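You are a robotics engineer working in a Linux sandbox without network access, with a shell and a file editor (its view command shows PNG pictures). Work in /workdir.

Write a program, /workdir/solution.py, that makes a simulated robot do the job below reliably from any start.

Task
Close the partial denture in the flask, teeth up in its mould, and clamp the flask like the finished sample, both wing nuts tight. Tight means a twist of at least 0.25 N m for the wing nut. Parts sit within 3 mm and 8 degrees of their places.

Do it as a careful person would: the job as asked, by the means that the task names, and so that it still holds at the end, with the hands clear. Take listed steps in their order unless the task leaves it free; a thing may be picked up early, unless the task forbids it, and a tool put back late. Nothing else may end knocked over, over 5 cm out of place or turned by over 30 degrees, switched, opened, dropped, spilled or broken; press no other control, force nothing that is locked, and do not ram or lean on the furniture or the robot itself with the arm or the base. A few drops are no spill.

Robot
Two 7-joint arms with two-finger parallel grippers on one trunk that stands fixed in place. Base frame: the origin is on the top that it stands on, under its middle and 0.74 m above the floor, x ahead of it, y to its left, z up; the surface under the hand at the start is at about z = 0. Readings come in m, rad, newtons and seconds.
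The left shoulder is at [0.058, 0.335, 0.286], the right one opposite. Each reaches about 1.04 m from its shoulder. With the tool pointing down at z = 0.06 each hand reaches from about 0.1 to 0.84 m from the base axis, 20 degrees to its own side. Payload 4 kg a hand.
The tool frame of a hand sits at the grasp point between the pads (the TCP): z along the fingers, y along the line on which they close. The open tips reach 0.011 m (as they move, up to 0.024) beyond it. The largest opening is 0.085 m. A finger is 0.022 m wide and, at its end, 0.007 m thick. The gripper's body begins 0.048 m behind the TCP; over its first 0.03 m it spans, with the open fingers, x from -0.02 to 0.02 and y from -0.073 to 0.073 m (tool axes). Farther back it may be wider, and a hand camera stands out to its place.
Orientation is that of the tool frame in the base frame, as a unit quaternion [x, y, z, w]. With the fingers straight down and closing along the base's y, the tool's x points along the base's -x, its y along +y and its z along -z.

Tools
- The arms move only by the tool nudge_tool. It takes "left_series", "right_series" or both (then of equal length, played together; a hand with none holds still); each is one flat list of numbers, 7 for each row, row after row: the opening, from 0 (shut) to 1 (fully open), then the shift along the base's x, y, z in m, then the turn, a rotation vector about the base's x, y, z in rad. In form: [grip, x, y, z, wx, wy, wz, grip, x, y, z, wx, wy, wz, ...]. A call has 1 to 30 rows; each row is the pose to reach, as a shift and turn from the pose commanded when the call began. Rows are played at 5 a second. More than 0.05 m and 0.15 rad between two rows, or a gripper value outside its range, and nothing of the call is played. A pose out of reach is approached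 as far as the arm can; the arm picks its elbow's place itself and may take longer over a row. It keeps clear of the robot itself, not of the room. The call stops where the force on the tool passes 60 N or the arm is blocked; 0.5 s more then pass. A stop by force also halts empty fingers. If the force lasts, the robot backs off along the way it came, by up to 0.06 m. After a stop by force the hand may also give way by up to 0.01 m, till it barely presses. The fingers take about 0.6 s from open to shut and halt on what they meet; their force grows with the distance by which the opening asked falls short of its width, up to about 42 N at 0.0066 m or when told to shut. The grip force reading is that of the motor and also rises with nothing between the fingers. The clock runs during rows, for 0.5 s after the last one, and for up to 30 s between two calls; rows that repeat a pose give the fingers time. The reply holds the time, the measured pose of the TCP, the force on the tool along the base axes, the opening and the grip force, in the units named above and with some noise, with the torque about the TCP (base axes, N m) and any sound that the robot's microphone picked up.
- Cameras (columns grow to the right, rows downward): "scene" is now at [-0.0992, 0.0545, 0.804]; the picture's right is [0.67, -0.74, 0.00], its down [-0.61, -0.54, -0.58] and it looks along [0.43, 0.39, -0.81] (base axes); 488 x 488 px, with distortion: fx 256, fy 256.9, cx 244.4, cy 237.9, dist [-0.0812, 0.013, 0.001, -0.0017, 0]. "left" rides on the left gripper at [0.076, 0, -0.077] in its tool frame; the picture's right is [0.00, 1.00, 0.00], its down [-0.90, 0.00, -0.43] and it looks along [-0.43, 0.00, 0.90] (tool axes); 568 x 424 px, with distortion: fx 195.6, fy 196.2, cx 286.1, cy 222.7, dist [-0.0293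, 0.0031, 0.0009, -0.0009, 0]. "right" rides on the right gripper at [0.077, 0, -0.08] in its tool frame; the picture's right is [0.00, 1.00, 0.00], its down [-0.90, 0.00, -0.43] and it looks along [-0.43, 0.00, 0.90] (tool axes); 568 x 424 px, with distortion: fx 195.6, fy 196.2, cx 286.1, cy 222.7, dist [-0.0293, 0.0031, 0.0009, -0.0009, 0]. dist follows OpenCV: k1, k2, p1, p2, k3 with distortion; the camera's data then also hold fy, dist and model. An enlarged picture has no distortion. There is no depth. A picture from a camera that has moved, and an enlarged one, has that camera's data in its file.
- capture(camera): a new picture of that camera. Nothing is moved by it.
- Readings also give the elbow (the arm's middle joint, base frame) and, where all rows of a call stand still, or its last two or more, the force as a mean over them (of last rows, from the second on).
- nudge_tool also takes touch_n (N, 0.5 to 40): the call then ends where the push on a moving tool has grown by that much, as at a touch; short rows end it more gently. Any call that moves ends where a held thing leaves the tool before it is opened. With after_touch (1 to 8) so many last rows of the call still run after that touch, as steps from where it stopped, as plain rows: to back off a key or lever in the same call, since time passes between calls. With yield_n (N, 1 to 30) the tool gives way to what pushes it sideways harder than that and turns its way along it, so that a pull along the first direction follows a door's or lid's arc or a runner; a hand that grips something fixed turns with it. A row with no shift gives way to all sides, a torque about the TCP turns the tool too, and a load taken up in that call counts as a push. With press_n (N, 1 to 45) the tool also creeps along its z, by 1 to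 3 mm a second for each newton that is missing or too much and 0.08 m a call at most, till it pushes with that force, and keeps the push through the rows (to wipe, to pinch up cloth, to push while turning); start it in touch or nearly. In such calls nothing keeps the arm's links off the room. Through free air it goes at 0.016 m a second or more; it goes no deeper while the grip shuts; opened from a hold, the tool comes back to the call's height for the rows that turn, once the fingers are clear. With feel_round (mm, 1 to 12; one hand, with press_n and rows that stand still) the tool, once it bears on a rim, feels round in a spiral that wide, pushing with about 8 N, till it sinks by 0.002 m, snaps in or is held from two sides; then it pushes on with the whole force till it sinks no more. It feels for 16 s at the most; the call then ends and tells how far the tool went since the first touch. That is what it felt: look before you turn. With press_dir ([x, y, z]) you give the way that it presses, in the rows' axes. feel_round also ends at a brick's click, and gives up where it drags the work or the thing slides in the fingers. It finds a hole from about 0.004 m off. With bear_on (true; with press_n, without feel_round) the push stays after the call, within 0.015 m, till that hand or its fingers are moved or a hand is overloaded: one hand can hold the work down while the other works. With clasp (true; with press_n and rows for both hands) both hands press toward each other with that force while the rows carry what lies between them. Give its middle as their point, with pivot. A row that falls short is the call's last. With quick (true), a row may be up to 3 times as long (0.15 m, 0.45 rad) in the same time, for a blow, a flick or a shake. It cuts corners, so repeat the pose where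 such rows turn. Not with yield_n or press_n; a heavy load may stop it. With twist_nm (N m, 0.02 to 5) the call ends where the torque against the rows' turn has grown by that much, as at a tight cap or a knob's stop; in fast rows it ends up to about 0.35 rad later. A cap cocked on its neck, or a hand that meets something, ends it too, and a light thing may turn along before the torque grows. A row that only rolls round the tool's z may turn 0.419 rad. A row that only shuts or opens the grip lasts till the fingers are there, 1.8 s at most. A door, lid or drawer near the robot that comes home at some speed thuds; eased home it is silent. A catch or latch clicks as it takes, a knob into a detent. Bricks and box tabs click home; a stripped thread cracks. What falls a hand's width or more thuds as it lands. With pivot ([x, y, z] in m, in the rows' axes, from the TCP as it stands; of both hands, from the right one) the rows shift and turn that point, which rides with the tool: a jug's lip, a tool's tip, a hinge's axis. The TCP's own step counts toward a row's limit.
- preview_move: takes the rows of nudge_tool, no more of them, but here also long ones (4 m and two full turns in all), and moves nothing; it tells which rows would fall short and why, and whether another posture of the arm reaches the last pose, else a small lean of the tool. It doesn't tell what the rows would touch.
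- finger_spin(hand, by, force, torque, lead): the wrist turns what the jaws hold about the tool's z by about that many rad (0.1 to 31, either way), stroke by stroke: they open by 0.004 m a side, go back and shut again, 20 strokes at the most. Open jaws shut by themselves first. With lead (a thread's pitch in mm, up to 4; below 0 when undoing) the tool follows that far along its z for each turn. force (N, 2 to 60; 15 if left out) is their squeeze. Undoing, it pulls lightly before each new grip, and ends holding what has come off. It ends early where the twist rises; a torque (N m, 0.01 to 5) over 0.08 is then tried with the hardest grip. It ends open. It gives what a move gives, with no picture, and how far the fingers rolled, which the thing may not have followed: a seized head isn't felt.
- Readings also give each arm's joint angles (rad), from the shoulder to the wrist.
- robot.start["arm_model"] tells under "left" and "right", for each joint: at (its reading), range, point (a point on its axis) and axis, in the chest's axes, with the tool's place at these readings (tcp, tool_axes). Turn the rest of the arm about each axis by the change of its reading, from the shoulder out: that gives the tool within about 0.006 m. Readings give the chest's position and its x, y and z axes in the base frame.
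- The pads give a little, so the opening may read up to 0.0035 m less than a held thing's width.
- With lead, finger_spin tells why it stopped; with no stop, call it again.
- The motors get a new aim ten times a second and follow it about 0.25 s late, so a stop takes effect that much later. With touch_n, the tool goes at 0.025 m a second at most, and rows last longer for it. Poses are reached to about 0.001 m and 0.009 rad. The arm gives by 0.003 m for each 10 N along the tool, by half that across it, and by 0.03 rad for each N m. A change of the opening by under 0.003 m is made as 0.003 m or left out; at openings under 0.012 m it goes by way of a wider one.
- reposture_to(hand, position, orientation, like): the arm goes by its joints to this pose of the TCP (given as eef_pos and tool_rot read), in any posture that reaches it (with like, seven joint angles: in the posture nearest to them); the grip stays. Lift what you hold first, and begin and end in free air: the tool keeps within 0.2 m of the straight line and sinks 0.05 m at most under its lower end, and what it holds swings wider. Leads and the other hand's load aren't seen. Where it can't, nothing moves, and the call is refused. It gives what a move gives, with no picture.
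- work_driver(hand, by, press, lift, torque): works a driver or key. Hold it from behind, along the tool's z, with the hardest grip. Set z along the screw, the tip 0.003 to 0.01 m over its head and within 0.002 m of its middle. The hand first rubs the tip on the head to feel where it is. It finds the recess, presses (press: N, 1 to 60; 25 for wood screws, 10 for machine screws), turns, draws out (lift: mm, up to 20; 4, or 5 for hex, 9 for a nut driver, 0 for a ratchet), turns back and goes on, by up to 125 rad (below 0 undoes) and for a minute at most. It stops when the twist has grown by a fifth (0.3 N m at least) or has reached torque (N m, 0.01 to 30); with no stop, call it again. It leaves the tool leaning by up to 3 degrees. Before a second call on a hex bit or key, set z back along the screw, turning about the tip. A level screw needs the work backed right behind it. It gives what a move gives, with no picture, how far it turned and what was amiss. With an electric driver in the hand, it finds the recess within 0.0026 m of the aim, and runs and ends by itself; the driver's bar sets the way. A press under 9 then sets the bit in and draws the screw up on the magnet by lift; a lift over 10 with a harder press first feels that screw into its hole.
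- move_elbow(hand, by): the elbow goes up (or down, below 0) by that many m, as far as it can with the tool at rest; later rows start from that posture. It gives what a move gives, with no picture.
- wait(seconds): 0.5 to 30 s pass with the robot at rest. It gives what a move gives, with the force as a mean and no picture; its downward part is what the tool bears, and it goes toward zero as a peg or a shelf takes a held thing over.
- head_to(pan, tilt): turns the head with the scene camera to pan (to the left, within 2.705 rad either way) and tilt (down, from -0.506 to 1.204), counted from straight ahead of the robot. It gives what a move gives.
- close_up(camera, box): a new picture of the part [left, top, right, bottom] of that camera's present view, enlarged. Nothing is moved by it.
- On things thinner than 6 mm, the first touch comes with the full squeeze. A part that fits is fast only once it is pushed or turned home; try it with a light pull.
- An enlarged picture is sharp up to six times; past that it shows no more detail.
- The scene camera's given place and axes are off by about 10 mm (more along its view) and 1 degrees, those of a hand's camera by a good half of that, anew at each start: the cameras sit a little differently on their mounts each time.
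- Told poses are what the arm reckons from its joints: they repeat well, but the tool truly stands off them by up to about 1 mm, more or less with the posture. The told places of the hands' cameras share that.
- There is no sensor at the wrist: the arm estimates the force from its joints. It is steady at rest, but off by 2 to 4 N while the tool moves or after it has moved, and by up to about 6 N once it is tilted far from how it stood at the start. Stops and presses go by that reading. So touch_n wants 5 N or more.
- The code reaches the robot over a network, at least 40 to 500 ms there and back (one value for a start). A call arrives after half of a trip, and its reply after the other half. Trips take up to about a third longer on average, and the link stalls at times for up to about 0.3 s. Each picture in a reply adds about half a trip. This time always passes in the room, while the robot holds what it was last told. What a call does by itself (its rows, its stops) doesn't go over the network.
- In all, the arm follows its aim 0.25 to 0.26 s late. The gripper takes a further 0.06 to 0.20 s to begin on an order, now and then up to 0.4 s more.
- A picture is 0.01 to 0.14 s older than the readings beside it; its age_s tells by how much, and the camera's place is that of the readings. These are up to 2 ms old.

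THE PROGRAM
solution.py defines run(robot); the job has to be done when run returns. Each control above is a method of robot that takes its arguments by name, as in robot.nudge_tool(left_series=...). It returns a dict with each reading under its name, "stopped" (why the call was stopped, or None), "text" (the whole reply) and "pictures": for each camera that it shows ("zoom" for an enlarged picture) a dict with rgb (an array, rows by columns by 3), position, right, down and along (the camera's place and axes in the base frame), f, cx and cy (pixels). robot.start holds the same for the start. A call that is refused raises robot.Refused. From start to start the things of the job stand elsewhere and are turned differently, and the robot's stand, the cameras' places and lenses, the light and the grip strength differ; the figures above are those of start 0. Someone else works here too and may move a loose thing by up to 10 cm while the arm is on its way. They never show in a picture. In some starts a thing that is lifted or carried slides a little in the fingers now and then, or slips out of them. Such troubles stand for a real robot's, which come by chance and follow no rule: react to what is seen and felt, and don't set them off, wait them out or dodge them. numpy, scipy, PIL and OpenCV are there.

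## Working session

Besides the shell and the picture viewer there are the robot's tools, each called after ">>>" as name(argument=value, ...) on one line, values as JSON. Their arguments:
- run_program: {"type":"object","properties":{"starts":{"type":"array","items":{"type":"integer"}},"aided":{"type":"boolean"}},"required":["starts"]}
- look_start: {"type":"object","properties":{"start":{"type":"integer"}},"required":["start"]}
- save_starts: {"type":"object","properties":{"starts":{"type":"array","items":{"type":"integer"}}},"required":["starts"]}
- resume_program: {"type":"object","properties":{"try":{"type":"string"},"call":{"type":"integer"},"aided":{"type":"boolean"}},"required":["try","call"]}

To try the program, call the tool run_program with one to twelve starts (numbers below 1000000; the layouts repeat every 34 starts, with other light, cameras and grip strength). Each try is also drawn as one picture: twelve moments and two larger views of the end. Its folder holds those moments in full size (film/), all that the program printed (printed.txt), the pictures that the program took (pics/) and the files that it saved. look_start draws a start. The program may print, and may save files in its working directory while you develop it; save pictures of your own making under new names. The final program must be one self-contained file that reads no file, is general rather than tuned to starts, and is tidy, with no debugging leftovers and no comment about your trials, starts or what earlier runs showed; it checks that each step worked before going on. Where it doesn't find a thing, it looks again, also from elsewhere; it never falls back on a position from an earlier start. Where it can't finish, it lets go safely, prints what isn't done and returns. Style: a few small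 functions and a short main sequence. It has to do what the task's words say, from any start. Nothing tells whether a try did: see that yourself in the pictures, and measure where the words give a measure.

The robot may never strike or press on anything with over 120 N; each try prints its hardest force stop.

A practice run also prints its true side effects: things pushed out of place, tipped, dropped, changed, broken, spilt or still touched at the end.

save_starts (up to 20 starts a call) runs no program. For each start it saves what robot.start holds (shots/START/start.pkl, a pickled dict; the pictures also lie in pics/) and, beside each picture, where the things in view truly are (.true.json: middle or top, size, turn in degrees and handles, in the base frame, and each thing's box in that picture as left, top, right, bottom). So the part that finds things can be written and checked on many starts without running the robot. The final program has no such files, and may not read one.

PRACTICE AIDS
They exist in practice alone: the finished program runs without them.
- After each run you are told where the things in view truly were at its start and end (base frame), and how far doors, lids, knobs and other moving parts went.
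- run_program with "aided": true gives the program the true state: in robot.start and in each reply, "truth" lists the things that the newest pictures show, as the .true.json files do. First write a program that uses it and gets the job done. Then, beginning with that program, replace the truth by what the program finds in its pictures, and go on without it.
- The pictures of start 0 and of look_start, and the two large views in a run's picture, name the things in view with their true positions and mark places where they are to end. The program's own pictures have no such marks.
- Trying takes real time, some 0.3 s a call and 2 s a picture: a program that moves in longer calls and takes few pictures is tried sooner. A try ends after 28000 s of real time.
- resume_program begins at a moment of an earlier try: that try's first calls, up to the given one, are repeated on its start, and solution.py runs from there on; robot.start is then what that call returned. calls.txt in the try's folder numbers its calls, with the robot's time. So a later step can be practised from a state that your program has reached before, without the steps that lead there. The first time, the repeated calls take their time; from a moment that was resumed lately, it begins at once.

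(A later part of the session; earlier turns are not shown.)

>>> run_program(starts=[140,149,153,157,161,168], aided=true)

```text
start 140: the program ran to its end; ended at 1236 s after 567 calls; force stops 0; side effects: wj flask ring is still touched; picture: runs/047_start140/film.png
truly, at the start (base frame, m): flask clamp middle [0.364, 0.5, 0.047], turned 90.0 degrees; lower flask half middle [0.407, 0.652, 0.016], turned -6.0 degrees; partial denture middle [0.442, 0.47, 0.008], turned 159.0 degrees; flask ring middle [0.275, 0.664, 0.012], turned 45.0 degrees; flask lid middle [0.467, 0.384, 0.008], turned 25.0 degrees; pressure bar middle [0.276, 0.366, 0.005], turned 85.0 degrees; wing nut middle [0.258, 0.538, 0.009], turned -18.0 degrees; wing nut middle [0.34, 0.358, 0.009], turned -148.0 degrees; folded yellow t-shirt middle [0.352, -0.105, 0.031], turned 91.0 degrees; folded yellow t-shirt middle [0.349, -0.109, 0.01], turned 89.0 degrees
truly, at the end (base frame, m): flask clamp middle [0.393, 0.681, 0.047], turned 25.0 degrees; lower flask half middle [0.393, 0.68, 0.028], turned -155.0 degrees; partial denture middle [0.392, 0.681, 0.038], turned -155.0 degrees; flask ring middle [0.467, 0.706, 0.034], turned 39.0 degrees; flask lid middle [0.467, 0.384, 0.008], turned 25.0 degrees; pressure bar middle [0.276, 0.366, 0.005], turned 85.0 degrees; wing nut middle [0.257, 0.538, 0.009], turned -18.0 degrees; wing nut middle [0.34, 0.358, 0.009], turned -148.0 degrees; finished sample middle [0.104, 0.52, 0.049], turned 105.0 degrees
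truly, parts that move: teal box right back ear turns from 90 (shut) to 0 (open) degrees: 0 at the start, 0 to 0 on the way, 0 at the end
Trouble: the lower flask half was dropped for a test
Trouble: the denture is not where it was
Trouble: the denture was dropped for a test
Trouble: the denture was dropped for a test
Trouble: the flask ring was dropped for a test
Trouble: the flask ring is not where it was
Trouble: the left hand was held up on its way
Trouble: the left hand was held up on its way
Trouble: the left hand was held up on its way
Trouble: the flask ring is not where it was
Trouble: the left hand was held up on its way
Trouble: the left hand was held up on its way
Stopped, as the left hand was held up on its way. Not done: the flask ring is not in its place; the flask lid is not in its place; the pressure bar is not in its place; the wing nut is not in its place; the wing nut is not in its place

start 149: the program ran to its end; ended at 1212 s after 617 calls; force stops 0; side effects: none; picture: runs/047_start149/film.png
truly, at the start (base frame, m): flask clamp middle [0.191, -0.438, 0.047], turned -149.0 degrees; lower flask half middle [0.344, -0.32, 0.016], turned -160.0 degrees; partial denture middle [0.221, -0.61, 0.008], turned 31.0 degrees; flask ring middle [0.289, -0.528, 0.012], turned 18.0 degrees; flask lid middle [0.116, -0.217, 0.008], turned 135.0 degrees; pressure bar middle [0.21, -0.189, 0.005], turned -39.0 degrees; wing nut middle [0.367, -0.436, 0.009], turned -127.0 degrees; wing nut middle [0.396, -0.538, 0.009], turned -84.0 degrees; sample sign middle [0.482, -0.112, 0.081], turned -45.0 degrees; finished sample middle [0.4, -0.194, 0.049], turned -30.0 degrees; pumice tub middle [0.28, 0.124, 0.05], turned -25.0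 degrees
truly, at the end (base frame, m): flask clamp middle [0.488, -0.432, 0.047], turned 179.0 degrees; lower flask half middle [0.488, -0.431, 0.028], turned 179.0 degrees; flask ring middle [0.488, -0.431, 0.046], turned 180.0 degrees; flask lid middle [0.488, -0.431, 0.06], turned 0.0 degrees; pressure bar middle [0.488, -0.432, 0.072], turned 179.0 degrees; wing nut middle [0.367, -0.436, 0.009], turned -127.0 degrees; wing nut middle [0.43, -0.431, 0.095], turned 87.0 degrees; mask box middle [0.226, 0.453, 0.04], turned 139.0 degrees
Trouble: the lower flask half is not where it was
Trouble: the lower flask half was dropped for a test
Trouble: the denture was dropped for a test
Trouble: the denture is not where it was
Trouble: the denture was dropped for a test
Trouble: the flask ring was dropped for a test
Trouble: the flask lid was dropped for a test
Trouble: the pressure bar was dropped for a test
Trouble: the wing nut was dropped for a test
The denture is closed in the flask, and both wing nuts are tight.

start 153: the program ran to its end; ended at 944 s after 523 calls; force stops 0; side effects: none; picture: runs/047_start153/film.png
truly, at the start (base frame, m): flask clamp middle [0.334, -0.379, 0.047], turned 60.0 degrees; lower flask half middle [0.007, -0.193, 0.016], turned 57.0 degrees; partial denture middle [0.254, -0.19, 0.008], turned -156.0 degrees; flask ring middle [0.433, -0.48, 0.012], turned 90.0 degrees; flask lid middle [0.309, -0.036, 0.008], turned 133.0 degrees; pressure bar middle [0.196, -0.258, 0.005], turned -59.0 degrees; wing nut middle [0.207, -0.517, 0.009], turned -109.0 degrees; wing nut middle [0.203, -0.418, 0.009], turned 100.0 degrees; sample sign middle [0.517, -0.077, 0.081], turned -45.0 degrees; finished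 sample middle [0.436, -0.158, 0.049], turned -30.0 degrees; gauze box middle [0.697, -0.208, 0.03], turned -54.0 degrees; pumice tub middle [0.315, 0.16, 0.05], turned -25.0 degrees
truly, at the end (base frame, m): flask clamp middle [0.329, -0.386, 0.047], turned 60.0 degrees; lower flask half middle [0.329, -0.386, 0.028], turned 60.0 degrees; flask ring middle [0.33, -0.386, 0.046], turned -120.0 degrees; flask lid middle [0.33, -0.386, 0.06], turned 60.0 degrees; pressure bar middle [0.329, -0.386, 0.072], turned 60.0 degrees; wing nut middle [0.3, -0.436, 0.095], turned 152.0 degrees; wing nut middle [0.203, -0.418, 0.009], turned 100.0 degrees; mask box middle [0.262, 0.488, 0.04], turned 139.0 degrees
truly, parts that move: teal box right side turns from 90 (shut) to 0 (open) degrees: -0 at the start, -0 to -0 on the way, -0 at the end; teal box front wall turns from 90 (shut) to 0 (open) degrees: -0 at the start, -0 to -0 on the way, -0 at the end
Trouble: the lower flask half was dropped for a test
Trouble: the lower flask half does not sit right
Trouble: the denture was dropped for a test
Trouble: the flask ring was dropped for a test
Trouble: the pressure bar was dropped for a test
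Trouble: the wing nut was dropped for a test
The denture is closed in the flask, and both wing nuts are tight.

start 157: the program ran to its end; ended at 1995 s after 1357 calls; force stops 0; side effects: wj flask denture on the floor; picture: runs/047_start157/film.png
truly, at the start (base frame, m): flask clamp middle [0.441, 0.506, 0.047], turned -81.0 degrees; lower flask half middle [0.357, 0.325, 0.016], turned 51.0 degrees; partial denture middle [0.479, 0.34, 0.008], turned -129.0 degrees; flask ring middle [0.384, 0.679, 0.012], turned 61.0 degrees; flask lid middle [0.246, 0.532, 0.008], turned -57.0 degrees; pressure bar middle [0.219, 0.332, 0.005], turned 75.0 degrees; wing nut middle [0.498, 0.678, 0.009], turned -127.0 degrees; wing nut middle [0.197, 0.659, 0.009], turned 105.0 degrees; folded yellow t-shirt middle [0.352, -0.105, 0.031], turned 91.0 degrees; folded yellow t-shirt middle [0.349, -0.109, 0.01], turned 89.0 degrees; finished sample middle [0.104, 0.52, 0.049], turned 105.0 degrees
truly, at the end (base frame, m): flask clamp middle [0.442, 0.507, 0.047], turned -82.0 degrees; lower flask half middle [0.442, 0.506, 0.028], turned 98.0 degrees; partial denture middle [0.363, 0.494, -0.734], turned 56.0 degrees; flask ring middle [0.384, 0.679, 0.012], turned 61.0 degrees; flask lid middle [0.246, 0.532, 0.008], turned -57.0 degrees; pressure bar middle [0.219, 0.332, 0.005], turned 75.0 degrees; wing nut middle [0.498, 0.678, 0.009], turned -127.0 degrees; wing nut middle [0.197, 0.659, 0.009], turned 105.0 degrees; finished sample middle [0.104, 0.52, 0.049], turned 105.0 degrees; sample sign middle [-0.011, 0.52, 0.081], turned 90.0 degrees
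truly, parts that move: teal box right back ear turns from 90 (shut) to 0 (open) degrees: 0 at the start, 0 to 0 on the way, 0 at the end; teal box right lid wing turns from 90 (shut) to 0 (open) degrees: 0 at the start, 0 to 0 on the way, 0 at the end; teal box right side turns from 90 (shut) to 0 (open) degrees: -0 at the start, -0 to -0 on the way, -0 at the end; teal box right front ear turns from 90 (shut) to 0 (open) degrees: -0 at the start, -0 to -0 on the way, -0 at the end; teal box back wall turns from 90 (shut) to 0 (open) degrees: -0 at the start, -0 to -0 on the way, -0 at the end; teal box lid turns from 90 (shut) to 0 (open) degrees: 0 at the start, 0 to 0 on the way, 0 at the end
Trouble: the lower flask half was dropped for a test
Trouble: the denture was dropped for a test
Trouble: the denture was dropped for a test
Trouble: not found: denture
Trouble: not found: denture
Trouble: not found: denture
Trouble: not found: denture
Trouble: not found: denture
Trouble: not found: denture
Stopped, as not found: denture. Not done: the denture is not in its place; the flask ring is not in its place; the flask lid is not in its place; the pressure bar is not in its place; the wing nut is not in its place; the wing nut is not in its place

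start 161: the program ran to its end; ended at 648 s after 280 calls; force stops 0; side effects: none; picture: runs/047_start161/film.png
truly, at the start (base frame, m): flask clamp middle [0.285, 0.562, 0.047], turned -7.0 degrees; lower flask half middle [0.233, 0.329, 0.016], turned -1.0 degrees; partial denture middle [0.162, 0.561, 0.008], turned -46.0 degrees; flask ring middle [0.084, 0.665, 0.012], turned 155.0 degrees; flask lid middle [0.235, 0.434, 0.008], turned 10.0 degrees; pressure bar middle [0.146, 0.357, 0.005], turned 86.0 degrees; wing nut middle [0.36, 0.683, 0.009], turned 126.0 degrees; wing nut middle [0.112, 0.554, 0.009], turned 100.0 degrees; folded yellow t-shirt middle [0.202, -0.055, 0.031], turned 91.0 degrees; folded yellow t-shirt middle [0.199, -0.059, 0.01], turned 89.0 degrees; finished sample middle [-0.046, 0.57, 0.049], turned 105.0 degrees; gauze box middle [-0.196, 0.79, 0.03], turned 81.0 degrees; sample sign middle [-0.161, 0.57, 0.081], turned 90.0 degrees
truly, at the end (base frame, m): flask clamp middle [0.285, 0.562, 0.047], turned -7.0 degrees; lower flask half middle [0.285, 0.562, 0.028], turned -7.0 degrees; partial denture middle [0.372, 0.762, 0.006], turned -121.0 degrees; flask ring middle [0.084, 0.665, 0.012], turned 155.0 degrees; flask lid middle [0.235, 0.434, 0.008], turned 10.0 degrees; pressure bar middle [0.146, 0.357, 0.005], turned 86.0 degrees; wing nut middle [0.36, 0.683, 0.009], turned 126.0 degrees; wing nut middle [0.112, 0.554, 0.009], turned 100.0 degrees; finished sample middle [-0.046, 0.57, 0.049], turned 105.0 degrees
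Trouble: the lower flask half was dropped for a test
Trouble: the denture was dropped for a test
Trouble: no way was found to move the denture
Trouble: no way was found to move the denture
Trouble: no way was found to move the denture
Trouble: no way was found to move the denture
Trouble: the denture was dropped for a test
Trouble: no way was found to move the denture
Trouble: no way was found to move the denture
Stopped, as no way was found to move the denture. Not done: the denture is not in its place; the flask ring is not in its place; the flask lid is not in its place; the pressure bar is not in its place; the wing nut is not in its place; the wing nut is not in its place

start 168: the program ran to its end; ended at 759 s after 465 calls; force stops 0; side effects: none; picture: runs/047_start168/film.png
truly, at the start (base frame, m): flask clamp middle [0.121, 0.639, 0.047], turned -132.0 degrees; lower flask half middle [0.329, 0.363, 0.016], turned -72.0 degrees; partial denture middle [0.366, 0.579, 0.008], turned 163.0 degrees; flask ring middle [0.33, 0.493, 0.012], turned 112.0 degrees; flask lid middle [0.009, 0.212, 0.008], turned 34.0 degrees; pressure bar middle [0.209, 0.366, 0.005], turned 90.0 degrees; wing nut middle [0.322, 0.706, 0.009], turned -146.0 degrees; wing nut middle [0.128, 0.445, 0.009], turned -166.0 degrees; folded yellow t-shirt middle [0.202, -0.155, 0.031], turned 91.0 degrees; finished sample middle [-0.046, 0.47, 0.049], turned 105.0 degrees; folded yellow t-shirt middle [0.199, -0.159, 0.01], turned 89.0 degrees
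truly, at the end (base frame, m): flask clamp middle [0.121, 0.639, 0.047], turned -132.0 degrees; lower flask half middle [0.121, 0.639, 0.028], turned -132.0 degrees; partial denture middle [0.121, 0.64, 0.038], turned -132.0 degrees; flask ring middle [0.121, 0.64, 0.046], turned 49.0 degrees; flask lid middle [0.12, 0.64, 0.06], turned 48.0 degrees; pressure bar middle [0.121, 0.64, 0.072], turned 48.0 degrees; wing nut middle [0.082, 0.596, 0.095], turned 139.0 degrees; wing nut middle [0.128, 0.445, 0.009], turned -166.0 degrees
Trouble: the lower flask half was dropped for a test
Trouble: the flask lid was dropped for a test
Trouble: the pressure bar was dropped for a test
Trouble: the wing nut was dropped for a test
The denture is closed in the flask, and both wing nuts are tight.
```

```bash
cd /workdir && ls runs | tail -12 && wc -l src/*.py && cat dev/x_drop.py && for s in 140 157 161; do echo "=== $s"; grep "DROP\|MOVE\|PRINT\|ANY\|LOST" runs/047_start$s/log.txt | cut -c1-200 | head -70; done
```

```text
046_start113
046_start115
046_start116
046_start117
046_start119
046_start121
047_start140
047_start149
047_start153
047_start157
047_start161
047_start168
  261 src/a_geometry.py
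  182 src/b_vision.py
  203 src/c_arm.py
  405 src/d_scene.py
  381 src/e_plan.py
  453 src/f_job.py
 1885 total

DICE=np.random.default_rng(int(os.getcwd().split('start')[-1])); DROPS={}
_travel2=travel
def travel(bench,arm,goal):
    part=arm.load
    if part and part is not bench.clamp and DROPS.get(id(part),0)<1+(part.kind in (DENTURE,)) and DICE.random()<.8:
        path=route(bench.room(without=[part]),arm,goal,arm.grip.width,load_points(part,arm.grip))
        if path:
            DROPS[id(part)]=DROPS.get(id(part),0)+1
            k=DICE.integers(2,len(path)+1); arm.play(path[:k]); log('DROP',part.kind.name,k,len(path),ps(arm.pose@inv(arm.grip.pose)))
            arm.opening=min(WIDEST,arm.grip.width+.008); arm.load=None
            part.pose,part.seen=arm.pose@inv(arm.grip.pose),False
            arm.nudge([change(arm.pose,p) for p in (path+path[-1:]*3)[k:k+2]]); arm.jaws(arm.opening)
            raise Trouble(f'the {part.kind.name} was dropped for a test')
    return _travel2(bench,arm,goal)
def do_job(bench):
    repeat(bench, lambda: survey(bench), lambda: bench.worker, tries=3)
    for part in bench.flask:
        repeat(bench, lambda: bring_on(bench, bench.clamp if clamp_is_awkward(bench) else part), lambda: part.seated)
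    for nut in bench.nuts[:1]:
        repeat(bench, lambda: bring_on(bench, nut), lambda: nut.seated)
=== 140
 134.3 MOVE lower flask half left seat w56 r0.47 tw-49 lean-0 -> r0.35 tw61 [363.6 499.4 12.0 | 90.1 0.0 0.0] (real 233s, previews 14)
 159.6 DROP lower flask half 13 18 [379.5 531.7 114.1 | 67.6 -0.1 -0.1]
 162.2 PRINT Trouble: the lower flask half was dropped for a test
 187.1 ANY1 lower flask half 4 1220 0.93 [407.8 472.4 36.8 | -175.9 -10.0 179.8] err [ 0.   0.3 -0.9] yaw 180 tilt 169 (real 443s)
 187.1 MOVE lower flask half left setup w56 r0.43 tw-16 lean-10 -> r0.55 tw-120 [478.0 555.5 43.8 | 120.0 70.0 180.0] (real 480s, previews 32)
 277.8 ANY2 lower flask half 4 1154 1.00 [505.0 511.4 31.9 | -60.0 -0.1 179.4] err [ 17.8 -30.7 -23.1] yaw 1 tilt 110 (real 601s)
 277.8 MOVE lower flask half left setup w56 r0.51 tw-68 lean-20 -> r0.48 tw-105 [499.4 149.6 43.8 | -100.0 -70.0 -180.0] (real 648s, previews 54)
 379.5 ANY3 lower flask half 4 944 0.96 [490.5 101.8 31.4 | -100.1 0.0 179.7] err [ 0.4 -0.2 -0.6] yaw -0 tilt 180 (real 786s)
 379.5 MOVE lower flask half left setup w56 r0.47 tw81 lean-40 -> r0.58 tw-125 [460.3 585.7 34.9 | -60.0 65.0 0.0] (real 812s, previews 65)
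 466.4 ANY4 lower flask half 4 1021 1.26 [452.4 600.7 -0.1 | -62.1 0.3 -0.0] err [-0.5  0.6 -0.1] yaw -0 tilt 0 (real 938s)
 466.4 MOVE lower flask half left seat w56 r0.48 tw83 lean-0 -> r0.35 tw61 [363.6 499.4 12.0 | -89.9 0.0 0.0] (real 954s, previews 73)
 536.3 MOVE denture left seat w10 r0.40 tw-42 lean-0 -> r0.34 tw61 [363.8 499.0 30.3 | -90.4 0.0 0.0] (real 999s, previews 77)
 543.7 PRINT Trouble: the denture is not where it was
 570.3 ANY5 denture 4 1347 1.05 [536.7 463.7 0.9 | -143.8 0.1 -1.2] err [-0.2  0.6  0.6] yaw 1 tilt 0 (real 1090s)
 570.3 MOVE denture left seat w10 r0.49 tw21 lean-0 -> r0.34 tw61 [363.8 499.0 30.3 | -90.4 0.0 0.0] (real 1105s, previews 84)
 623.0 DROP denture 9 13 [383.3 498.9 63.6 | -97.2 -0.1 -0.6]
 625.5 PRINT Trouble: the denture was dropped for a test
 650.5 ANY6 denture 4 1288 0.75 [364.9 516.9 39.9 | -53.9 -2.9 94.2] err [-0.3  0.4 -0.6] yaw -1 tilt 90 (real 1213s)
 650.5 MOVE denture left relay w36 r0.32 tw2 lean4 -> r0.44 tw64 [452.2 529.4 7.4 | 0.0 0.0 90.0] (real 1231s, previews 92)
 702.2 DROP denture 6 13 [389.6 536.2 120.4 | -34.3 -0.8 92.8]
 704.8 PRINT Trouble: the denture was dropped for a test
 730.6 ANY7 denture 4 1032 0.32 [415.8 485.8 0.3 | 79.5 -26.1 -96.9] err [-102.6 -184.4   -6.6] yaw 25 tilt 90 (real 1307s)
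 804.9 ANY8 denture 4 679 0.86 [516.9 667.7 5.8 | 54.0 -4.4 -90.2] err [-0.3  0.3 -0.2] yaw -1 tilt 90 (real 1383s)
 804.9 MOVE denture left setup w36 r0.54 tw95 lean-20 -> r0.56 tw122 [184.7 788.4 2.3 | 80.0 0.0 -20.0] (real 1398s, previews 106)
 862.4 MOVE denture left seat w10 r0.48 tw5 lean-0 -> r0.34 tw-119 [363.8 499.0 30.3 | -90.4 0.0 0.0] (real 1421s, previews 110)
 908.0 MOVE flask ring left seat w56 r0.40 tw-12 lean-0 -> r0.35 tw61 [364.4 499.1 34.0 | 89.8 0.0 0.0] (real 1462s, previews 114)
 930.9 DROP flask ring 8 12 [345.5 556.3 113.8 | 75.0 0.1 -0.0]
 933.5 PRINT Trouble: the flask ring was dropped for a test
 958.5 ANY9 flask ring 4 1117 1.04 [356.9 579.8 43.3 | 62.0 27.3 162.7] err [0.6 0.5 0.1] yaw -0 tilt 32 (real 1540s)
 958.5 MOVE flask ring left relay w56 r0.44 tw15 lean-13 -> r0.48 tw4 [362.0 783.7 0.0 | 60.0 0.0 0.0] (real 1559s, previews 122)
1017.2 MOVE flask ring left seat w56 r0.54 tw4 lean-0 -> r0.35 tw61 [364.4 499.1 34.0 | 89.8 0.0 0.0] (real 1584s, previews 126)
1020.8 PRINT Trouble: the flask ring is not where it was
1053.6 ANY10 flask ring 4 1230 1.12 [358.9 777.1 10.3 | -121.1 -9.5 1.8] err [-0.4 -0.  -0.9] yaw 181 tilt 10 (real 1647s)
1053.6 MOVE flask ring left relay w56 r0.59 tw2 lean-9 -> r0.54 tw-5 [443.3 717.5 0.0 | -140.0 0.0 0.0] (real 1666s, previews 133)
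1108.6 PRINT Trouble: the left hand was held up on its way
1115.2 PRINT Trouble: the left hand was held up on its way
1121.9 PRINT Trouble: the left hand was held up on its way
1130.5 MOVE flask ring left seat w56 r0.54 tw-5 lean-0 -> r0.35 tw61 [364.4 499.1 34.0 | -90.2 0.0 0.0] (real 1729s, previews 143)
1133.9 PRINT Trouble: the flask ring is not where it was
1162.3 ANY11 flask ring 4 908 1.13 [437.3 718.1 12.4 | -137.3 -8.1 -0.8] err [-0.3  0.2  0.3] yaw 180 tilt 8 (real 1777s)
1162.3 MOVE flask ring left relay w56 r0.50 tw-3 lean7 -> r0.48 tw-44 [489.7 665.2 0.0 | 180.0 0.0 0.0] (real 1794s, previews 150)
1202.5 PRINT Trouble: the left hand was held up on its way
1205.6 MOVE flask ring left relay w56 r0.59 tw-3 lean-8 -> r0.54 tw-38 [489.7 665.2 0.0 | 180.0 0.0 0.0] (real 1808s, previews 153)
1227.8 PRINT Trouble: the left hand was held up on its way
1227.8 PRINT Stopped, as the left hand was held up on its way. Not done: the flask ring is not in its place; the flask lid is not in its place; the pressure bar is not in its place; the wing nut is no
=== 157
  59.9 MOVE lower flask half left seat w56 r0.30 tw52 lean-0 -> r0.42 tw74 [441.2 505.6 12.0 | 99.2 0.0 0.0] (real 166s, previews 9)
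 114.2 DROP lower flask half 11 12 [440.9 506.3 113.1 | 98.9 -0.0 0.0]
 117.3 PRINT Trouble: the lower flask half was dropped for a test
 144.6 ANY1 lower flask half 4 1081 1.02 [443.1 506.0 11.4 | 99.0 0.8 -0.3] err [ 0.9  0.2 -0.6] yaw 1 tilt 0 (real 290s)
 144.6 MOVE lower flask half left seat w56 r0.42 tw74 lean-1 -> r0.42 tw74 [441.2 505.6 12.0 | 99.2 0.0 0.0] (real 309s, previews 17)
 184.9 MOVE denture left seat w10 r0.42 tw49 lean-0 -> r0.42 tw-107 [442.2 506.2 30.3 | 98.5 0.0 0.0] (real 319s, previews 20)
 209.8 DROP denture 22 25 [440.6 505.7 63.1 | 98.3 -0.2 -0.1]
 212.4 PRINT Trouble: the denture was dropped for a test
 237.0 ANY2 denture 4 1152 1.00 [553.3 478.0 0.9 | -162.9 1.2 1.1] err [0.1 0.1 0.6] yaw 0 tilt 0 (real 475s)
 349.4 MOVE denture left seat w10 r0.51 tw0 lean-0 -> r0.42 tw-107 [442.2 506.2 30.3 | 98.5 0.0 0.0] (real 591s, previews 181)
 372.8 DROP denture 7 26 [545.1 480.7 225.2 | -170.0 0.2 -0.2]
 375.4 PRINT Trouble: the denture was dropped for a test
 404.0 ANY3 denture 4 1153 0.36 [476.1 551.9 15.2 | -85.0 0.2 -160.7] err [115.6  58.2 742. ] yaw 219 tilt 90 (real 720s)
 636.9 PRINT Trouble: not found: denture
 681.1 ANY4 denture 4 1159 0.34 [475.3 547.4 11.8 | -87.5 7.5 -155.6] err [115.4  54.5 738.8] yaw 217 tilt 90 (real 1065s)
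 908.8 PRINT Trouble: not found: denture
 952.5 ANY5 denture 4 1160 0.36 [484.9 467.7 7.4 | -84.5 -1.5 -134.4] err [127.4 -25.9 736. ] yaw 220 tilt 90 (real 1319s)
1179.3 PRINT Trouble: not found: denture
1220.3 ANY6 denture 4 1161 0.35 [485.0 488.7 11.0 | -79.6 -1.0 -122.2] err [128.5  -4.2 740.9] yaw 224 tilt 90 (real 1559s)
1448.7 PRINT Trouble: not found: denture
1488.3 ANY7 denture 4 1163 0.34 [485.3 508.0 18.1 | -79.4 -5.7 -133.0] err [127.9  14.6 746.9] yaw 225 tilt 90 (real 1818s)
1714.0 PRINT Trouble: not found: denture
1754.8 ANY8 denture 4 1161 0.31 [478.4 533.5 10.2 | -78.6 -6.0 -116.8] err [122.2  40.5 740.8] yaw 225 tilt 90 (real 2099s)
1977.9 PRINT Trouble: not found: denture
1977.9 PRINT Stopped, as not found: denture. Not done: the denture is not in its place; the flask ring is not in its place; the flask lid is not in its place; the pressure bar is not in its place; the
=== 161
 102.8 MOVE lower flask half left relay w56 r0.28 tw-0 lean-20 -> r0.37 tw-44 [345.1 423.4 0.0 | -40.0 0.0 0.0] (real 188s, previews 13)
 120.7 DROP lower flask half 7 10 [322.6 407.6 35.2 | -33.6 0.3 -0.6]
 123.2 PRINT Trouble: the lower flask half was dropped for a test
 144.4 ANY1 lower flask half 4 1235 1.19 [344.8 423.4 -0.6 | -33.2 -0.0 0.4] err [-0.2  0.3 -0.6] yaw 1 tilt 0 (real 334s)
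 144.4 MOVE lower flask half left seat w56 r0.30 tw-51 lean-0 -> r0.32 tw-52 [283.7 562.1 12.0 | -6.4 0.0 0.0] (real 353s, previews 21)
 207.8 MOVE denture left seat w10 r0.25 tw70 lean-0 -> r0.33 tw128 [285.2 562.1 30.3 | -6.6 0.0 0.0] (real 403s, previews 25)
 227.2 DROP denture 9 11 [285.9 562.1 113.2 | -6.8 0.2 0.2]
 229.6 PRINT Trouble: the denture was dropped for a test
 248.5 ANY2 denture 4 1200 0.77 [276.7 554.6 41.8 | -132.0 -4.4 -99.1] err [-0.7 -0.5  0.6] yaw 1 tilt 90 (real 522s)
 287.0 PRINT Trouble: no way was found to move the denture
 308.5 ANY3 denture 4 1189 0.79 [276.9 554.8 41.6 | -133.1 -5.9 -98.6] err [-0.6 -0.5  0.4] yaw -0 tilt 90 (real 647s)
 347.1 PRINT Trouble: no way was found to move the denture
 364.9 ANY4 denture 4 1193 0.77 [276.8 555.0 41.2 | -133.1 -5.2 -96.1] err [-0.7 -0.3  0.4] yaw -0 tilt 90 (real 791s)
 403.4 PRINT Trouble: no way was found to move the denture
 421.2 ANY5 denture 4 1180 0.77 [276.8 554.9 41.0 | -132.1 -6.0 -97.0] err [-0.6 -0.3  0. ] yaw 1 tilt 90 (real 903s)
 459.7 PRINT Trouble: no way was found to move the denture
 480.1 ANY6 denture 4 1184 0.78 [276.8 554.9 41.0 | -133.2 -8.8 -97.6] err [-0.7 -0.5 -0. ] yaw -0 tilt 90 (real 1059s)
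 480.1 MOVE denture left relay w15 r0.28 tw10 lean6 -> r0.46 tw1 [332.3 802.1 7.4 | -120.0 0.0 -90.0] (real 1077s, previews 53)
 527.4 DROP denture 5 15 [328.6 588.7 120.6 | -130.8 -6.4 -90.2]
 529.4 PRINT Trouble: the denture was dropped for a test
 551.4 ANY7 denture 4 1344 0.69 [363.2 571.4 2.1 | -101.0 -4.7 169.9] err [ -10.3 -190.9  -11.5] yaw 20 tilt 90 (real 1192s)
 590.2 PRINT Trouble: no way was found to move the denture
 609.3 ANY8 denture 4 1375 0.65 [363.0 571.9 3.2 | 88.9 8.6 -174.2] err [  -9.8 -191.2  -10.4] yaw 210 tilt 90 (real 1274s)
 648.0 PRINT Trouble: no way was found to move the denture
 648.0 PRINT Stopped, as no way was found to move the denture. Not done: the denture is not in its place; the flask ring is not in its place; the flask lid is not in its place; the pressure bar is not
```

```bash
cd /workdir && cat src/f_job.py
```

```text
# ---------------------------------------------------------------- looking round

STATIONS = np.array((138, 96, 54, 12, -30, -72))
OUTLOOKS = ((0, 0.35, 90), (21, 0.5, -90), (10, 0.45, 0))       # added bearing, radius and twist
NEARBY = 0.125      # how far from its last place a lost part is sought at first
TILES = [(x, y, x + 0.5, y + 0.5) for x in (0, 0.25, 0.5) for y in (0, 0.35)]


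def go_to_look(bench, arm, pose):
    """Brings a hand's camera to a pose; tells whether it could."""
    try:
        make_way(bench, arm)
        travel(bench, arm, pose)
    except Trouble:
        return False
    if not arm.calibrated:
        arm.calibrate()
    if arm.opening != WIDEST:
        arm.jaws(WIDEST)
    return True


def look_round(bench, place, radius, outlook):
    """Pictures of the table from all the arms' stations that lie within the radius of a place."""
    views = []
    for arm in bench.arms:
        stations = [arm.station(bearing, *outlook[1:]) for bearing in STATIONS + outlook[0]]
        stations = [pose for pose in stations if norm(pose[:2, 3] - place) < radius]
        if stations and norm(stations[0] - arm.pose) > norm(stations[-1] - arm.pose):
            stations.reverse()
        for pose in stations:
            if go_to_look(bench, arm, pose):
                views += [arm.picture(np.tile(arm.size, 2) * tile) for tile in TILES]
    return views


def find_missing(bench, place, radii):
    """Looks ever farther round a place until all parts are found; returns the carved map."""
    views = []
    for radius, outlook in zip(radii, OUTLOOKS):
        views += look_round(bench, place, radius, outlook)
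        heights, before = carve(views), bench.clamp.pose
        missing = [part for part in bench.parts + [bench.sample] if not part.seen]
        identify(views, heights, missing, [part for part in bench.things if part.seen and not part.seated])
        for part in bench.stack[1:]:
            part.pose = bench.clamp.pose @ inv(before) @ part.pose
        if all(part.seen for part in bench.parts):
            return heights
    raise Trouble("not found: " + ", ".join(part.kind.name for part in bench.parts if not part.seen))


def survey(bench):
    """Finds the parts, maps all else that is on the table and decides which arm does the work."""
    for arm in bench.arms:
        if not arm.calibrated:
            make_way(bench, next(other for other in bench.arms if other is not arm))
    heights = find_missing(bench, bench.middle, (0.62, 0.8, 2))
    bench.table, bench.others = obstacles(heights, bench.things)
    bench.hazards = 1 - grown(bench.table.astype(np.uint8), 0.09)
    choose_worker(bench)


def views_round(bench, arm, place):
    """Pictures of a place and its surroundings from those sides that an arm can get to."""
    radius, bearing = arm.polar(down(place, 0))[:2]
    poses = [arm.pose_at(np.clip(radius, 0.32, 0.58), bearing, 0.21, twist, 0) @ frame((0.04, 0, 0))
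             for twist in np.copysign(2.3, arm.twist) * np.linspace(1, -1, 4)]
    surroundings = place + np.c_[circle(NEARBY + 0.02), np.zeros(20)]
    views = [arm.look(surroundings) for pose in poses if go_to_look(bench, arm, pose)]
    return [view for view in views if view.shows(view.pixels(place), 30)]


def look_closely(bench, part):
    """Looks from all round at where a part was last, and finds it however it lies; tells whether it is there."""
    shape, place, views = part.kind.shape, part.pose[:3, 3] * (1, 1, 0), []
    effort = {arm: abs(norm(place[:2] - arm.column) - 0.45) - 0.1 * (arm is bench.worker) for arm in bench.arms}
    for arm in sorted(effort, key=effort.get):
        views += views_round(bench, arm, place) if len(views) < 2 else []
    places = np.array([(place + step)[:2] for step in level_shifts(NEARBY, 0.005) if norm(step) < NEARBY])
    places = places[((grown(carve(views), 0.021) > 0) & (bench.others == 0))[cells(places)]]
    if len(views) < 2 or not len(places):
        return False
    found = find_anyhow(views, shape, places, bench.near(part, 0.3))
    if found.score < 0.56:
        return False
    if part.kind in (RING, BAR) and found.pose[2, 2] < 0:       # both their faces are alike
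        found.pose = found.pose @ frame((0, 0, np.ptp(shape.points[:, 2])), (np.pi, 0, 0))
    square = squared(part.kind, found.pose)
    rise = (apply(found.pose, shape.points) - apply(square, shape.points))[:, 2]
    sunk = max(0, -apply(found.pose, shape.points)[:, 2].min())
    part.pose = square if rise.max() < 0.004 and np.ptp(rise) < 0.005 else raised(found.pose, sunk)
    part.seen, part.lead = True, 0.0
    return True


def find_again(bench):
    """Finds the parts that have slipped or been moved."""
    for part in bench.parts:
        filled = part is bench.clamp and len(bench.stack) > 1
        if not part.seen and (filled or not look_closely(bench, part)):
            bench.clamp.kind = stack(len(bench.stack) - 1)
            try:
                find_missing(bench, part.pose[:2, 3], (0.3, 0.62, 2))
            finally:
                bench.clamp.kind = stack(0)
            if not filled:
                look_closely(bench, part)


def turned(pose, angles, about=None):
    x, y = (pose if about is None else about)[:2, 3]
    return [flat(x, y, angle) @ flat(-x, -y, 0) @ pose for angle in angles]


def right_way_round(view, part, cover):
    """Turns a part's pose by half a turn where its two ends fit the picture better so."""
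    if part.kind.telltale:
        poses = part.pose, part.pose @ HALF_TURN
        scores = [fit(view, part.kind.telltale, pose, (0.0005,) * 3 + (0.005,) * 3, cover).score for pose in poses]
        part.lead += scores[0] - scores[1]
        if part.lead < -0.03:
            part.pose, part.lead = poses[1], -part.lead


def locate(bench, arm, part):
    """Finds a part exactly from the hand that hovers over it."""
    view, cover = arm.look(part.points, margin=22), bench.cover(part)
    rolls = np.linspace(-0.33, 0.33, 7) - rolled(part.kind, part.pose) if on_rim(part.kind, part.pose) else (0,)
    starts = [pose @ flat(0, 0, roll) for pose in turned(part.pose, np.linspace(-0.24, 0.24, 13)) for roll in rolls]
    found = search(view, part.kind.shape, starts, 0.015, ON_TABLE, cover)
    if found.score < 0.4:
        part.seen = False
        raise Trouble(f"the {part.kind.name} is not where it was")
    roll = rolled(part.kind, found.pose)
    part.pose = found.pose @ flat(0, 0, -roll * (abs(roll) < 0.15))     # so little makes no odds to a grip
    right_way_round(view, part, cover)


def locate_base(bench, view, part, span, dragged=0.0):
    """Finds what a part goes onto, which it may have dragged round so far; the clamp and all in it follow."""
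    base = part.base
    starts = turned(base.pose, np.arange(-8 * span - dragged, 8.5 * span, min(4 * span, 0.03)), about=part.seat)
    found = search(view, base.kind.shape, starts, span, ON_TABLE, bench.cover(base))
    if found.score < 0.35:
        bench.clamp.seen = False
        raise Trouble(f"the {base.kind.name} is not where it was")
    drift = levelled(found.pose) @ inv(levelled(base.pose))
    for part in bench.stack:
        part.pose = drift @ part.pose


def look_at_seat(arm, part):
    near = norm(part.base.points - part.seat[:3, 3], axis=1) < max(0.05, part.kind.shape.points[:, 0].max() + 0.02)
    return arm.look(np.vstack([part.points, part.base.points[near]]))


# ---------------------------------------------------------------- moving the parts

ASIDES = 0.001 * np.array([(0, 0), (1, 0), (-1, 0), (0, 1), (0, -1), (2, 0), (-2, 0)])     # tried in turn at a seat


def backed(tool, height):
    """The tool drawn back upward, square to the line on which the fingers close."""
    return shifted(tool, height * unit((0, 0, 1) - tool[2, 1] * tool[:3, 1]))


def hover_over(bench, part, move):
    if not move.arm.calibrated:
        move.arm.calibrate()
    move.arm.opening = move.grip.opening
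    travel(bench, move.arm, backed(part.pose @ move.grip.pose, HOVER))


def pick(bench, part, move):
    arm, grip, expected = move.arm, move.grip, part.pose
    locate(bench, arm, part)
    more_rolled = abs(rolled(part.kind, part.pose)) - abs(rolled(part.kind, expected))
    if norm(change(expected, part.pose)[3:]) > 1 or more_rolled > 0.15:
        raise Trouble(f"the {part.kind.name} lies otherwise than it seemed")
    tool = part.pose @ grip.pose
    arm.move(backed(tool, HOVER - 0.025), touch_n=12)
    arm.move(tool, step=0.006, touch_n=9)
    arm.settle(tool)
    arm.jaws(0)
    if abs(arm.width - grip.width) > 0.004:
        raise Trouble(f"the fingers did not close on the {part.kind.name}")
    part.failed.clear()
    if move.result is None:
        view = arm.look(part.points)
        found = search(view, part.kind.shape, [part.pose], 0.003, AS_TAKEN, bench.cover(part), view.tool)
        part.pose = found.pose if found.score > 0.33 else part.pose
    arm.load, arm.first_grip = part, Grip(inv(part.pose) @ arm.pose, arm.width)
    arm.grip = arm.first_grip
    arm.move(raised(arm.pose, CLEARANCE), step=0.008)


def let_go(arm, rise=0.04):
    """Opens the fingers round what they hold and takes the hand straight up."""
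    part, arm.load = arm.load, None
    part.pose = arm.pose @ inv(arm.grip.pose)
    arm.jaws(arm.grip.width + SPARE + 0.004)
    arm.move(raised(arm.pose, rise))


def set_down(bench, move):
    """Puts the held part on the table; unless it is sure how it then lies, it is to be looked for."""
    arm, part = move.arm, move.arm.load
    travel(bench, arm, raised(move.goal @ arm.grip.pose, 0.012))
    arm.sink(0.0135)
    let_go(arm, HOVER)
    part.pose, part.seen = move.result, upright(move.goal) or on_rim(part.kind, move.goal)
    if part is bench.clamp and part.seen:
        locate(bench, arm, part)


def put_aside(bench, arm):
    """Frees a hand of its load: on a free spot if there is a way to one, else right below."""
    part, room = arm.load, bench.room(without=[arm.load])
    part.pose = arm.pose @ inv(arm.grip.pose)
    for move in islice(table_moves(bench, room, part, attitude(part.kind.shape, part.pose))(arm, arm.grip), 4):
        path = route(room, arm, move.goal @ arm.grip.pose, arm.grip.width, load_points(part, arm.grip))
        if path and room.over_table(path):
            return set_down(bench, move)
    arm.sink(part.points[:, 2].min())
    part.seen = False
    let_go(arm)


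def locate_held(bench, view, arm):
    """Finds how a part sits in the fingers: as it was taken, or else slid down or swung in them."""
    part, cover, pads = arm.load, bench.cover(arm.load), view.tool @ frame((0, 0, fingertip(arm.width) - 0.005))
    taken = view.tool @ inv(arm.first_grip.pose)
    found = fit(view, part.kind.shape, taken, (0.0003, 0.0005, 0.0001, 0.005, 0.01, 0.02), cover, pads)
    starts = [raised(pads @ frame(turn=(0, swing, 0)) @ inv(pads) @ taken, -slide)
              for swing, slide in product(np.linspace(-0.3, 0.3, 13), np.linspace(0, 0.009, 7))]
    slid = search(view, part.kind.shape, starts, 0.0003, (0.0001, 0.0005, 0.002, 0.005, 0.03, 0.02), cover, pads)
    if slid.score > found.score + 0.05:
        found = slid
    if found.score < 0.33:
        raise Trouble(f"the {part.kind.name} does not sit in the fingers as it should")
    part.pose, arm.grip = found.pose, Grip(inv(found.pose) @ view.tool, arm.grip.width)


def line_up(bench, arm, turn, span):
    """Looks at the held part and its seat in one picture; returns the tool's pose with the part seated."""
    part = arm.load
    part.pose = arm.pose @ inv(arm.grip.pose)
    view = look_at_seat(arm, part)
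    locate_held(bench, view, arm)
    locate_base(bench, view, part, span)
    return part.seat @ turn @ arm.grip.pose


def put_in_place(bench, arm, goal):
    """Carries the held part over its seat and lowers it by sight until it bears on it."""
    part, hover = arm.load, arm.load.kind.hover
    turn = inv(part.seat) @ goal
    travel(bench, arm, raised(goal @ arm.grip.pose, 0.112 - goal[2, 3]))
    tool = line_up(bench, arm, turn, 0.012)
    arm.move(raised(tool, arm.pose[2, 3] - tool[2, 3]))
    arm.move(raised(tool, hover), step=0.006, touch_n=10)
    for attempt, aside in enumerate(ASIDES):
        arm.settle(raised(tool, hover))
        tool = line_up(bench, arm, turn, 0.003) @ frame((*aside, 0))
        arm.settle(raised(tool, hover))
        for touch in (6, 12):
            arm.sink(arm.pose[2, 3] - tool[2, 3] + 0.003, touch)
            if arm.pose[2, 3] - tool[2, 3] < 0.0018 + 0.0003 * attempt:
                return
        arm.play([raised(arm.pose, tool[2, 3] + hover - arm.pose[2, 3])] * 2)
    raise Trouble(f"the {part.kind.name} does not go into its place")


def check_seated(bench, arm, part):
    """Looks at a part together with its seat, and notes whether it sits right; tells whether it shows clearly."""
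    view, cover = look_at_seat(arm, part), bench.cover(part)
    if part.kind is not LID:    # which hides the ring
        locate_base(bench, view, part, 0.004)
    starts = [part.pose, levelled(part.pose, part.seat[2, 3])]
    found = search(view, part.kind.shape, starts, 0.004, (0.003, 0.003, 0.002, 0.04, 0.04, 0.05), cover)
    part.pose = found.pose
    right_way_round(view, part, cover)
    seat = min(part.seats, key=lambda seat: abs(change(seat, part.pose)[5]))
    allowed = (0.0025, 0.0025, 0.003, 0.06, 0.06, np.inf if part.kind is NUT else 0.1)
    if found.score > 0.35 and (np.abs(change(seat, part.pose)) < allowed).all():
        part.pose, part.seated = levelled(part.pose, seat[2, 3]), True
    return found.score > 0.5


def bring_on(bench, part):
    """Makes one move with a part: to its seat if it can, else to where that will be possible."""
    move = plan(bench, part)
    part.failed.append(part.pose @ move.grip.pose)      # until it is in the fingers
    hover_over(bench, part, move)
    if part.near_seat:
        check_seated(bench, move.arm, part)
    if part.seated:
        return
    pick(bench, part, move)
    if move.result is not None:
        return set_down(bench, move)
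    put_in_place(bench, move.arm, move.goal)
    let_go(move.arm, 0.004 if part.kind is NUT else 0.03)
    clearly = check_seated(bench, move.arm, part)
    if not part.seated:
        part.seen = clearly
        raise Trouble(f"the {part.kind.name} does not sit right")


# ---------------------------------------------------------------- the nuts

PITCH = 0.00125 / (2 * np.pi)   # per radian
ROUND_WINGS = 0.054     # the opening at which the fingers pass round a nut
BEARING_DOWN = 0.003    # the arm gives so far at a push that keeps the clamp from turning along


def take_nut(bench, arm, nut, ahead=0.0):
    """Shuts the fingers on the hub of a nut on its stud, turned ahead of its wings by the given angle."""
    def tool():
        return nut.pose @ seating_grips(NUT)[0].pose

    def twisted(twist):
        radius, bearing, height, _, _ = arm.polar(down(tool()[:3, 3], 0))
        return arm.pose_at(radius, bearing, height, twist, 0)

    def wings(near):
        return near + wrap(2 * (arm.polar(tool())[3] - ahead - near)) / 2

    if arm.opening != ROUND_WINGS:
        arm.jaws(ROUND_WINGS)
    if norm(arm.pose[:2, 3] - nut.pose[:2, 3]) > 0.01 or norm(arm.pose[:2, 2]) > 0.02:
        make_way(bench, arm)
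        travel(bench, arm, raised(twisted(wings(0.7)), 0.03))
    else:
        arm.roll(wings(0.7) - arm.twist)
    watch_nut(bench, arm, nut)
    goal = twisted(wings(arm.twist))
    if arm.pose[2, 3] > goal[2, 3] + 0.008:
        arm.move(raised(goal, arm.pose[2, 3] - goal[2, 3]))
        arm.move(goal, step=0.006, touch_n=10)
    arm.settle(goal)
    arm.jaws(0)
    if abs(arm.width - 0.017) > 0.003:
        raise Trouble("the fingers did not close on the nut's hub")


def watch_nut(bench, arm, nut, dragged=0.0):
    """Looks how far a nut has really turned, and where its stud is now."""
    view = look_at_seat(arm, nut)
    locate_base(bench, view, nut, 0.004, dragged)
    found = search(view, NUT.shape, turned(nut.pose, np.linspace(-0.6, 0.6, 9)), 0.002,
                   (0.001, 0.001, 0.001, 0.01, 0.01, 0.2), bench.cover(nut))
    if found.score < 0.3:
        raise Trouble("a nut is not to be seen on its stud")
    nut.slack += wrap(heading(found.pose) - heading(nut.pose))
    nut.pose = flat(*found.pose[:2, 3], heading(found.pose), nut.base.pose[2, 3] + 0.01 + PITCH * max(0, nut.slack))


def turn_nut(arm, nut, angle, **options):
    """Screws the gripped nut down by an angle; returns the twist that the hand then feels."""
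    before = arm.twist
    arm.roll(-angle, -PITCH * angle, **options)
    angle = before - arm.twist
    nut.pose, nut.slack = nut.pose @ flat(0, 0, -angle, -PITCH * angle * (nut.slack > 0)), nut.slack - angle
    return arm.read("ft_torque")[2]


def run_down(bench, nut):
    """One stroke that takes a free nut nearer to the bar."""
    arm = bench.worker
    take_nut(bench, arm, nut)
    if turn_nut(arm, nut, min(np.pi, arm.twist + 1.7, nut.slack - 0.5), twist_nm=0.6) > TIGHT:
        nut.slack = 0.0
    arm.jaws(ROUND_WINGS)


def tighten(bench):
    """One short stroke on the nut that is behind, so that the bar comes down level."""
    arm = bench.worker
    nut = max((nut for nut in bench.nuts if not nut.tight), key=lambda nut: nut.slack)
    take_nut(bench, arm, nut, ahead=0.38)
    arm.roll(0, -BEARING_DOWN)
    for _ in range(3):
        if not nut.tight:
            nut.twists.append(turn_nut(arm, nut, 0.24, rest=2))
    arm.roll(0, BEARING_DOWN)
    arm.jaws(ROUND_WINGS)
    watch_nut(bench, arm, nut, dragged=0.7)


# ---------------------------------------------------------------- the job

def free_hands(bench):
    """Puts down what a hand still holds, and takes the hands up off the work."""
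    for arm in bench.arms:
        if arm.load:
            put_aside(bench, arm)
        elif arm.pose[2, 3] < TALL:
            arm.jaws(max(arm.opening, arm.width + SPARE))
            arm.play(between(arm.pose, raised(arm.pose, 0.05), 0.02, 1))


def repeat(bench, step, until, tries=8):
    """Repeats a step until its aim is met; after a trouble it frees the hands and looks for lost parts."""
    troubles, upset = 0, False
    for _ in range(40):
        try:
            if upset:
                free_hands(bench)
            upset = False
            if bench.worker:
                find_again(bench)
            if until():
                return
            step()
        except Trouble as trouble:
            troubles, upset = troubles + 1, True
            print("Trouble:", trouble)
            if troubles == tries:
                raise
    raise Trouble("the work does not get on")


def clamp_is_awkward(bench):
    """Whether the clamp is still empty and stands where the working arm can't do its work."""
    room = bench.room(without=[bench.clamp, bench.flask[0]])
    return len(bench.stack) == 1 and not can_work(room, bench.worker, bench.clamp.pose)


def do_job(bench):
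    repeat(bench, lambda: survey(bench), lambda: bench.worker, tries=3)
    for part in bench.flask:
        repeat(bench, lambda: bring_on(bench, bench.clamp if clamp_is_awkward(bench) else part), lambda: part.seated)
    for nut in bench.nuts:
        repeat(bench, lambda: bring_on(bench, nut), lambda: nut.seated)
        repeat(bench, lambda: run_down(bench, nut), lambda: nut.slack < 0.8)
    repeat(bench, lambda: tighten(bench), lambda: all(nut.tight for nut in bench.nuts))


def run(robot):
    bench = Bench(robot)
    try:
        do_job(bench)
        print("The denture is closed in the flask, and both wing nuts are tight.")
    except Trouble as trouble:
        undone = [f"the {part.kind.name} is not in its place" for part in bench.parts[1:] if not part.seated]
        print(f"Stopped, as {trouble}. Not done:", "; ".join(undone or ["the wing nuts are not both tight"]))
    with suppress(Trouble):
        free_hands(bench)
        for arm in bench.arms:
            make_way(bench, arm)
```

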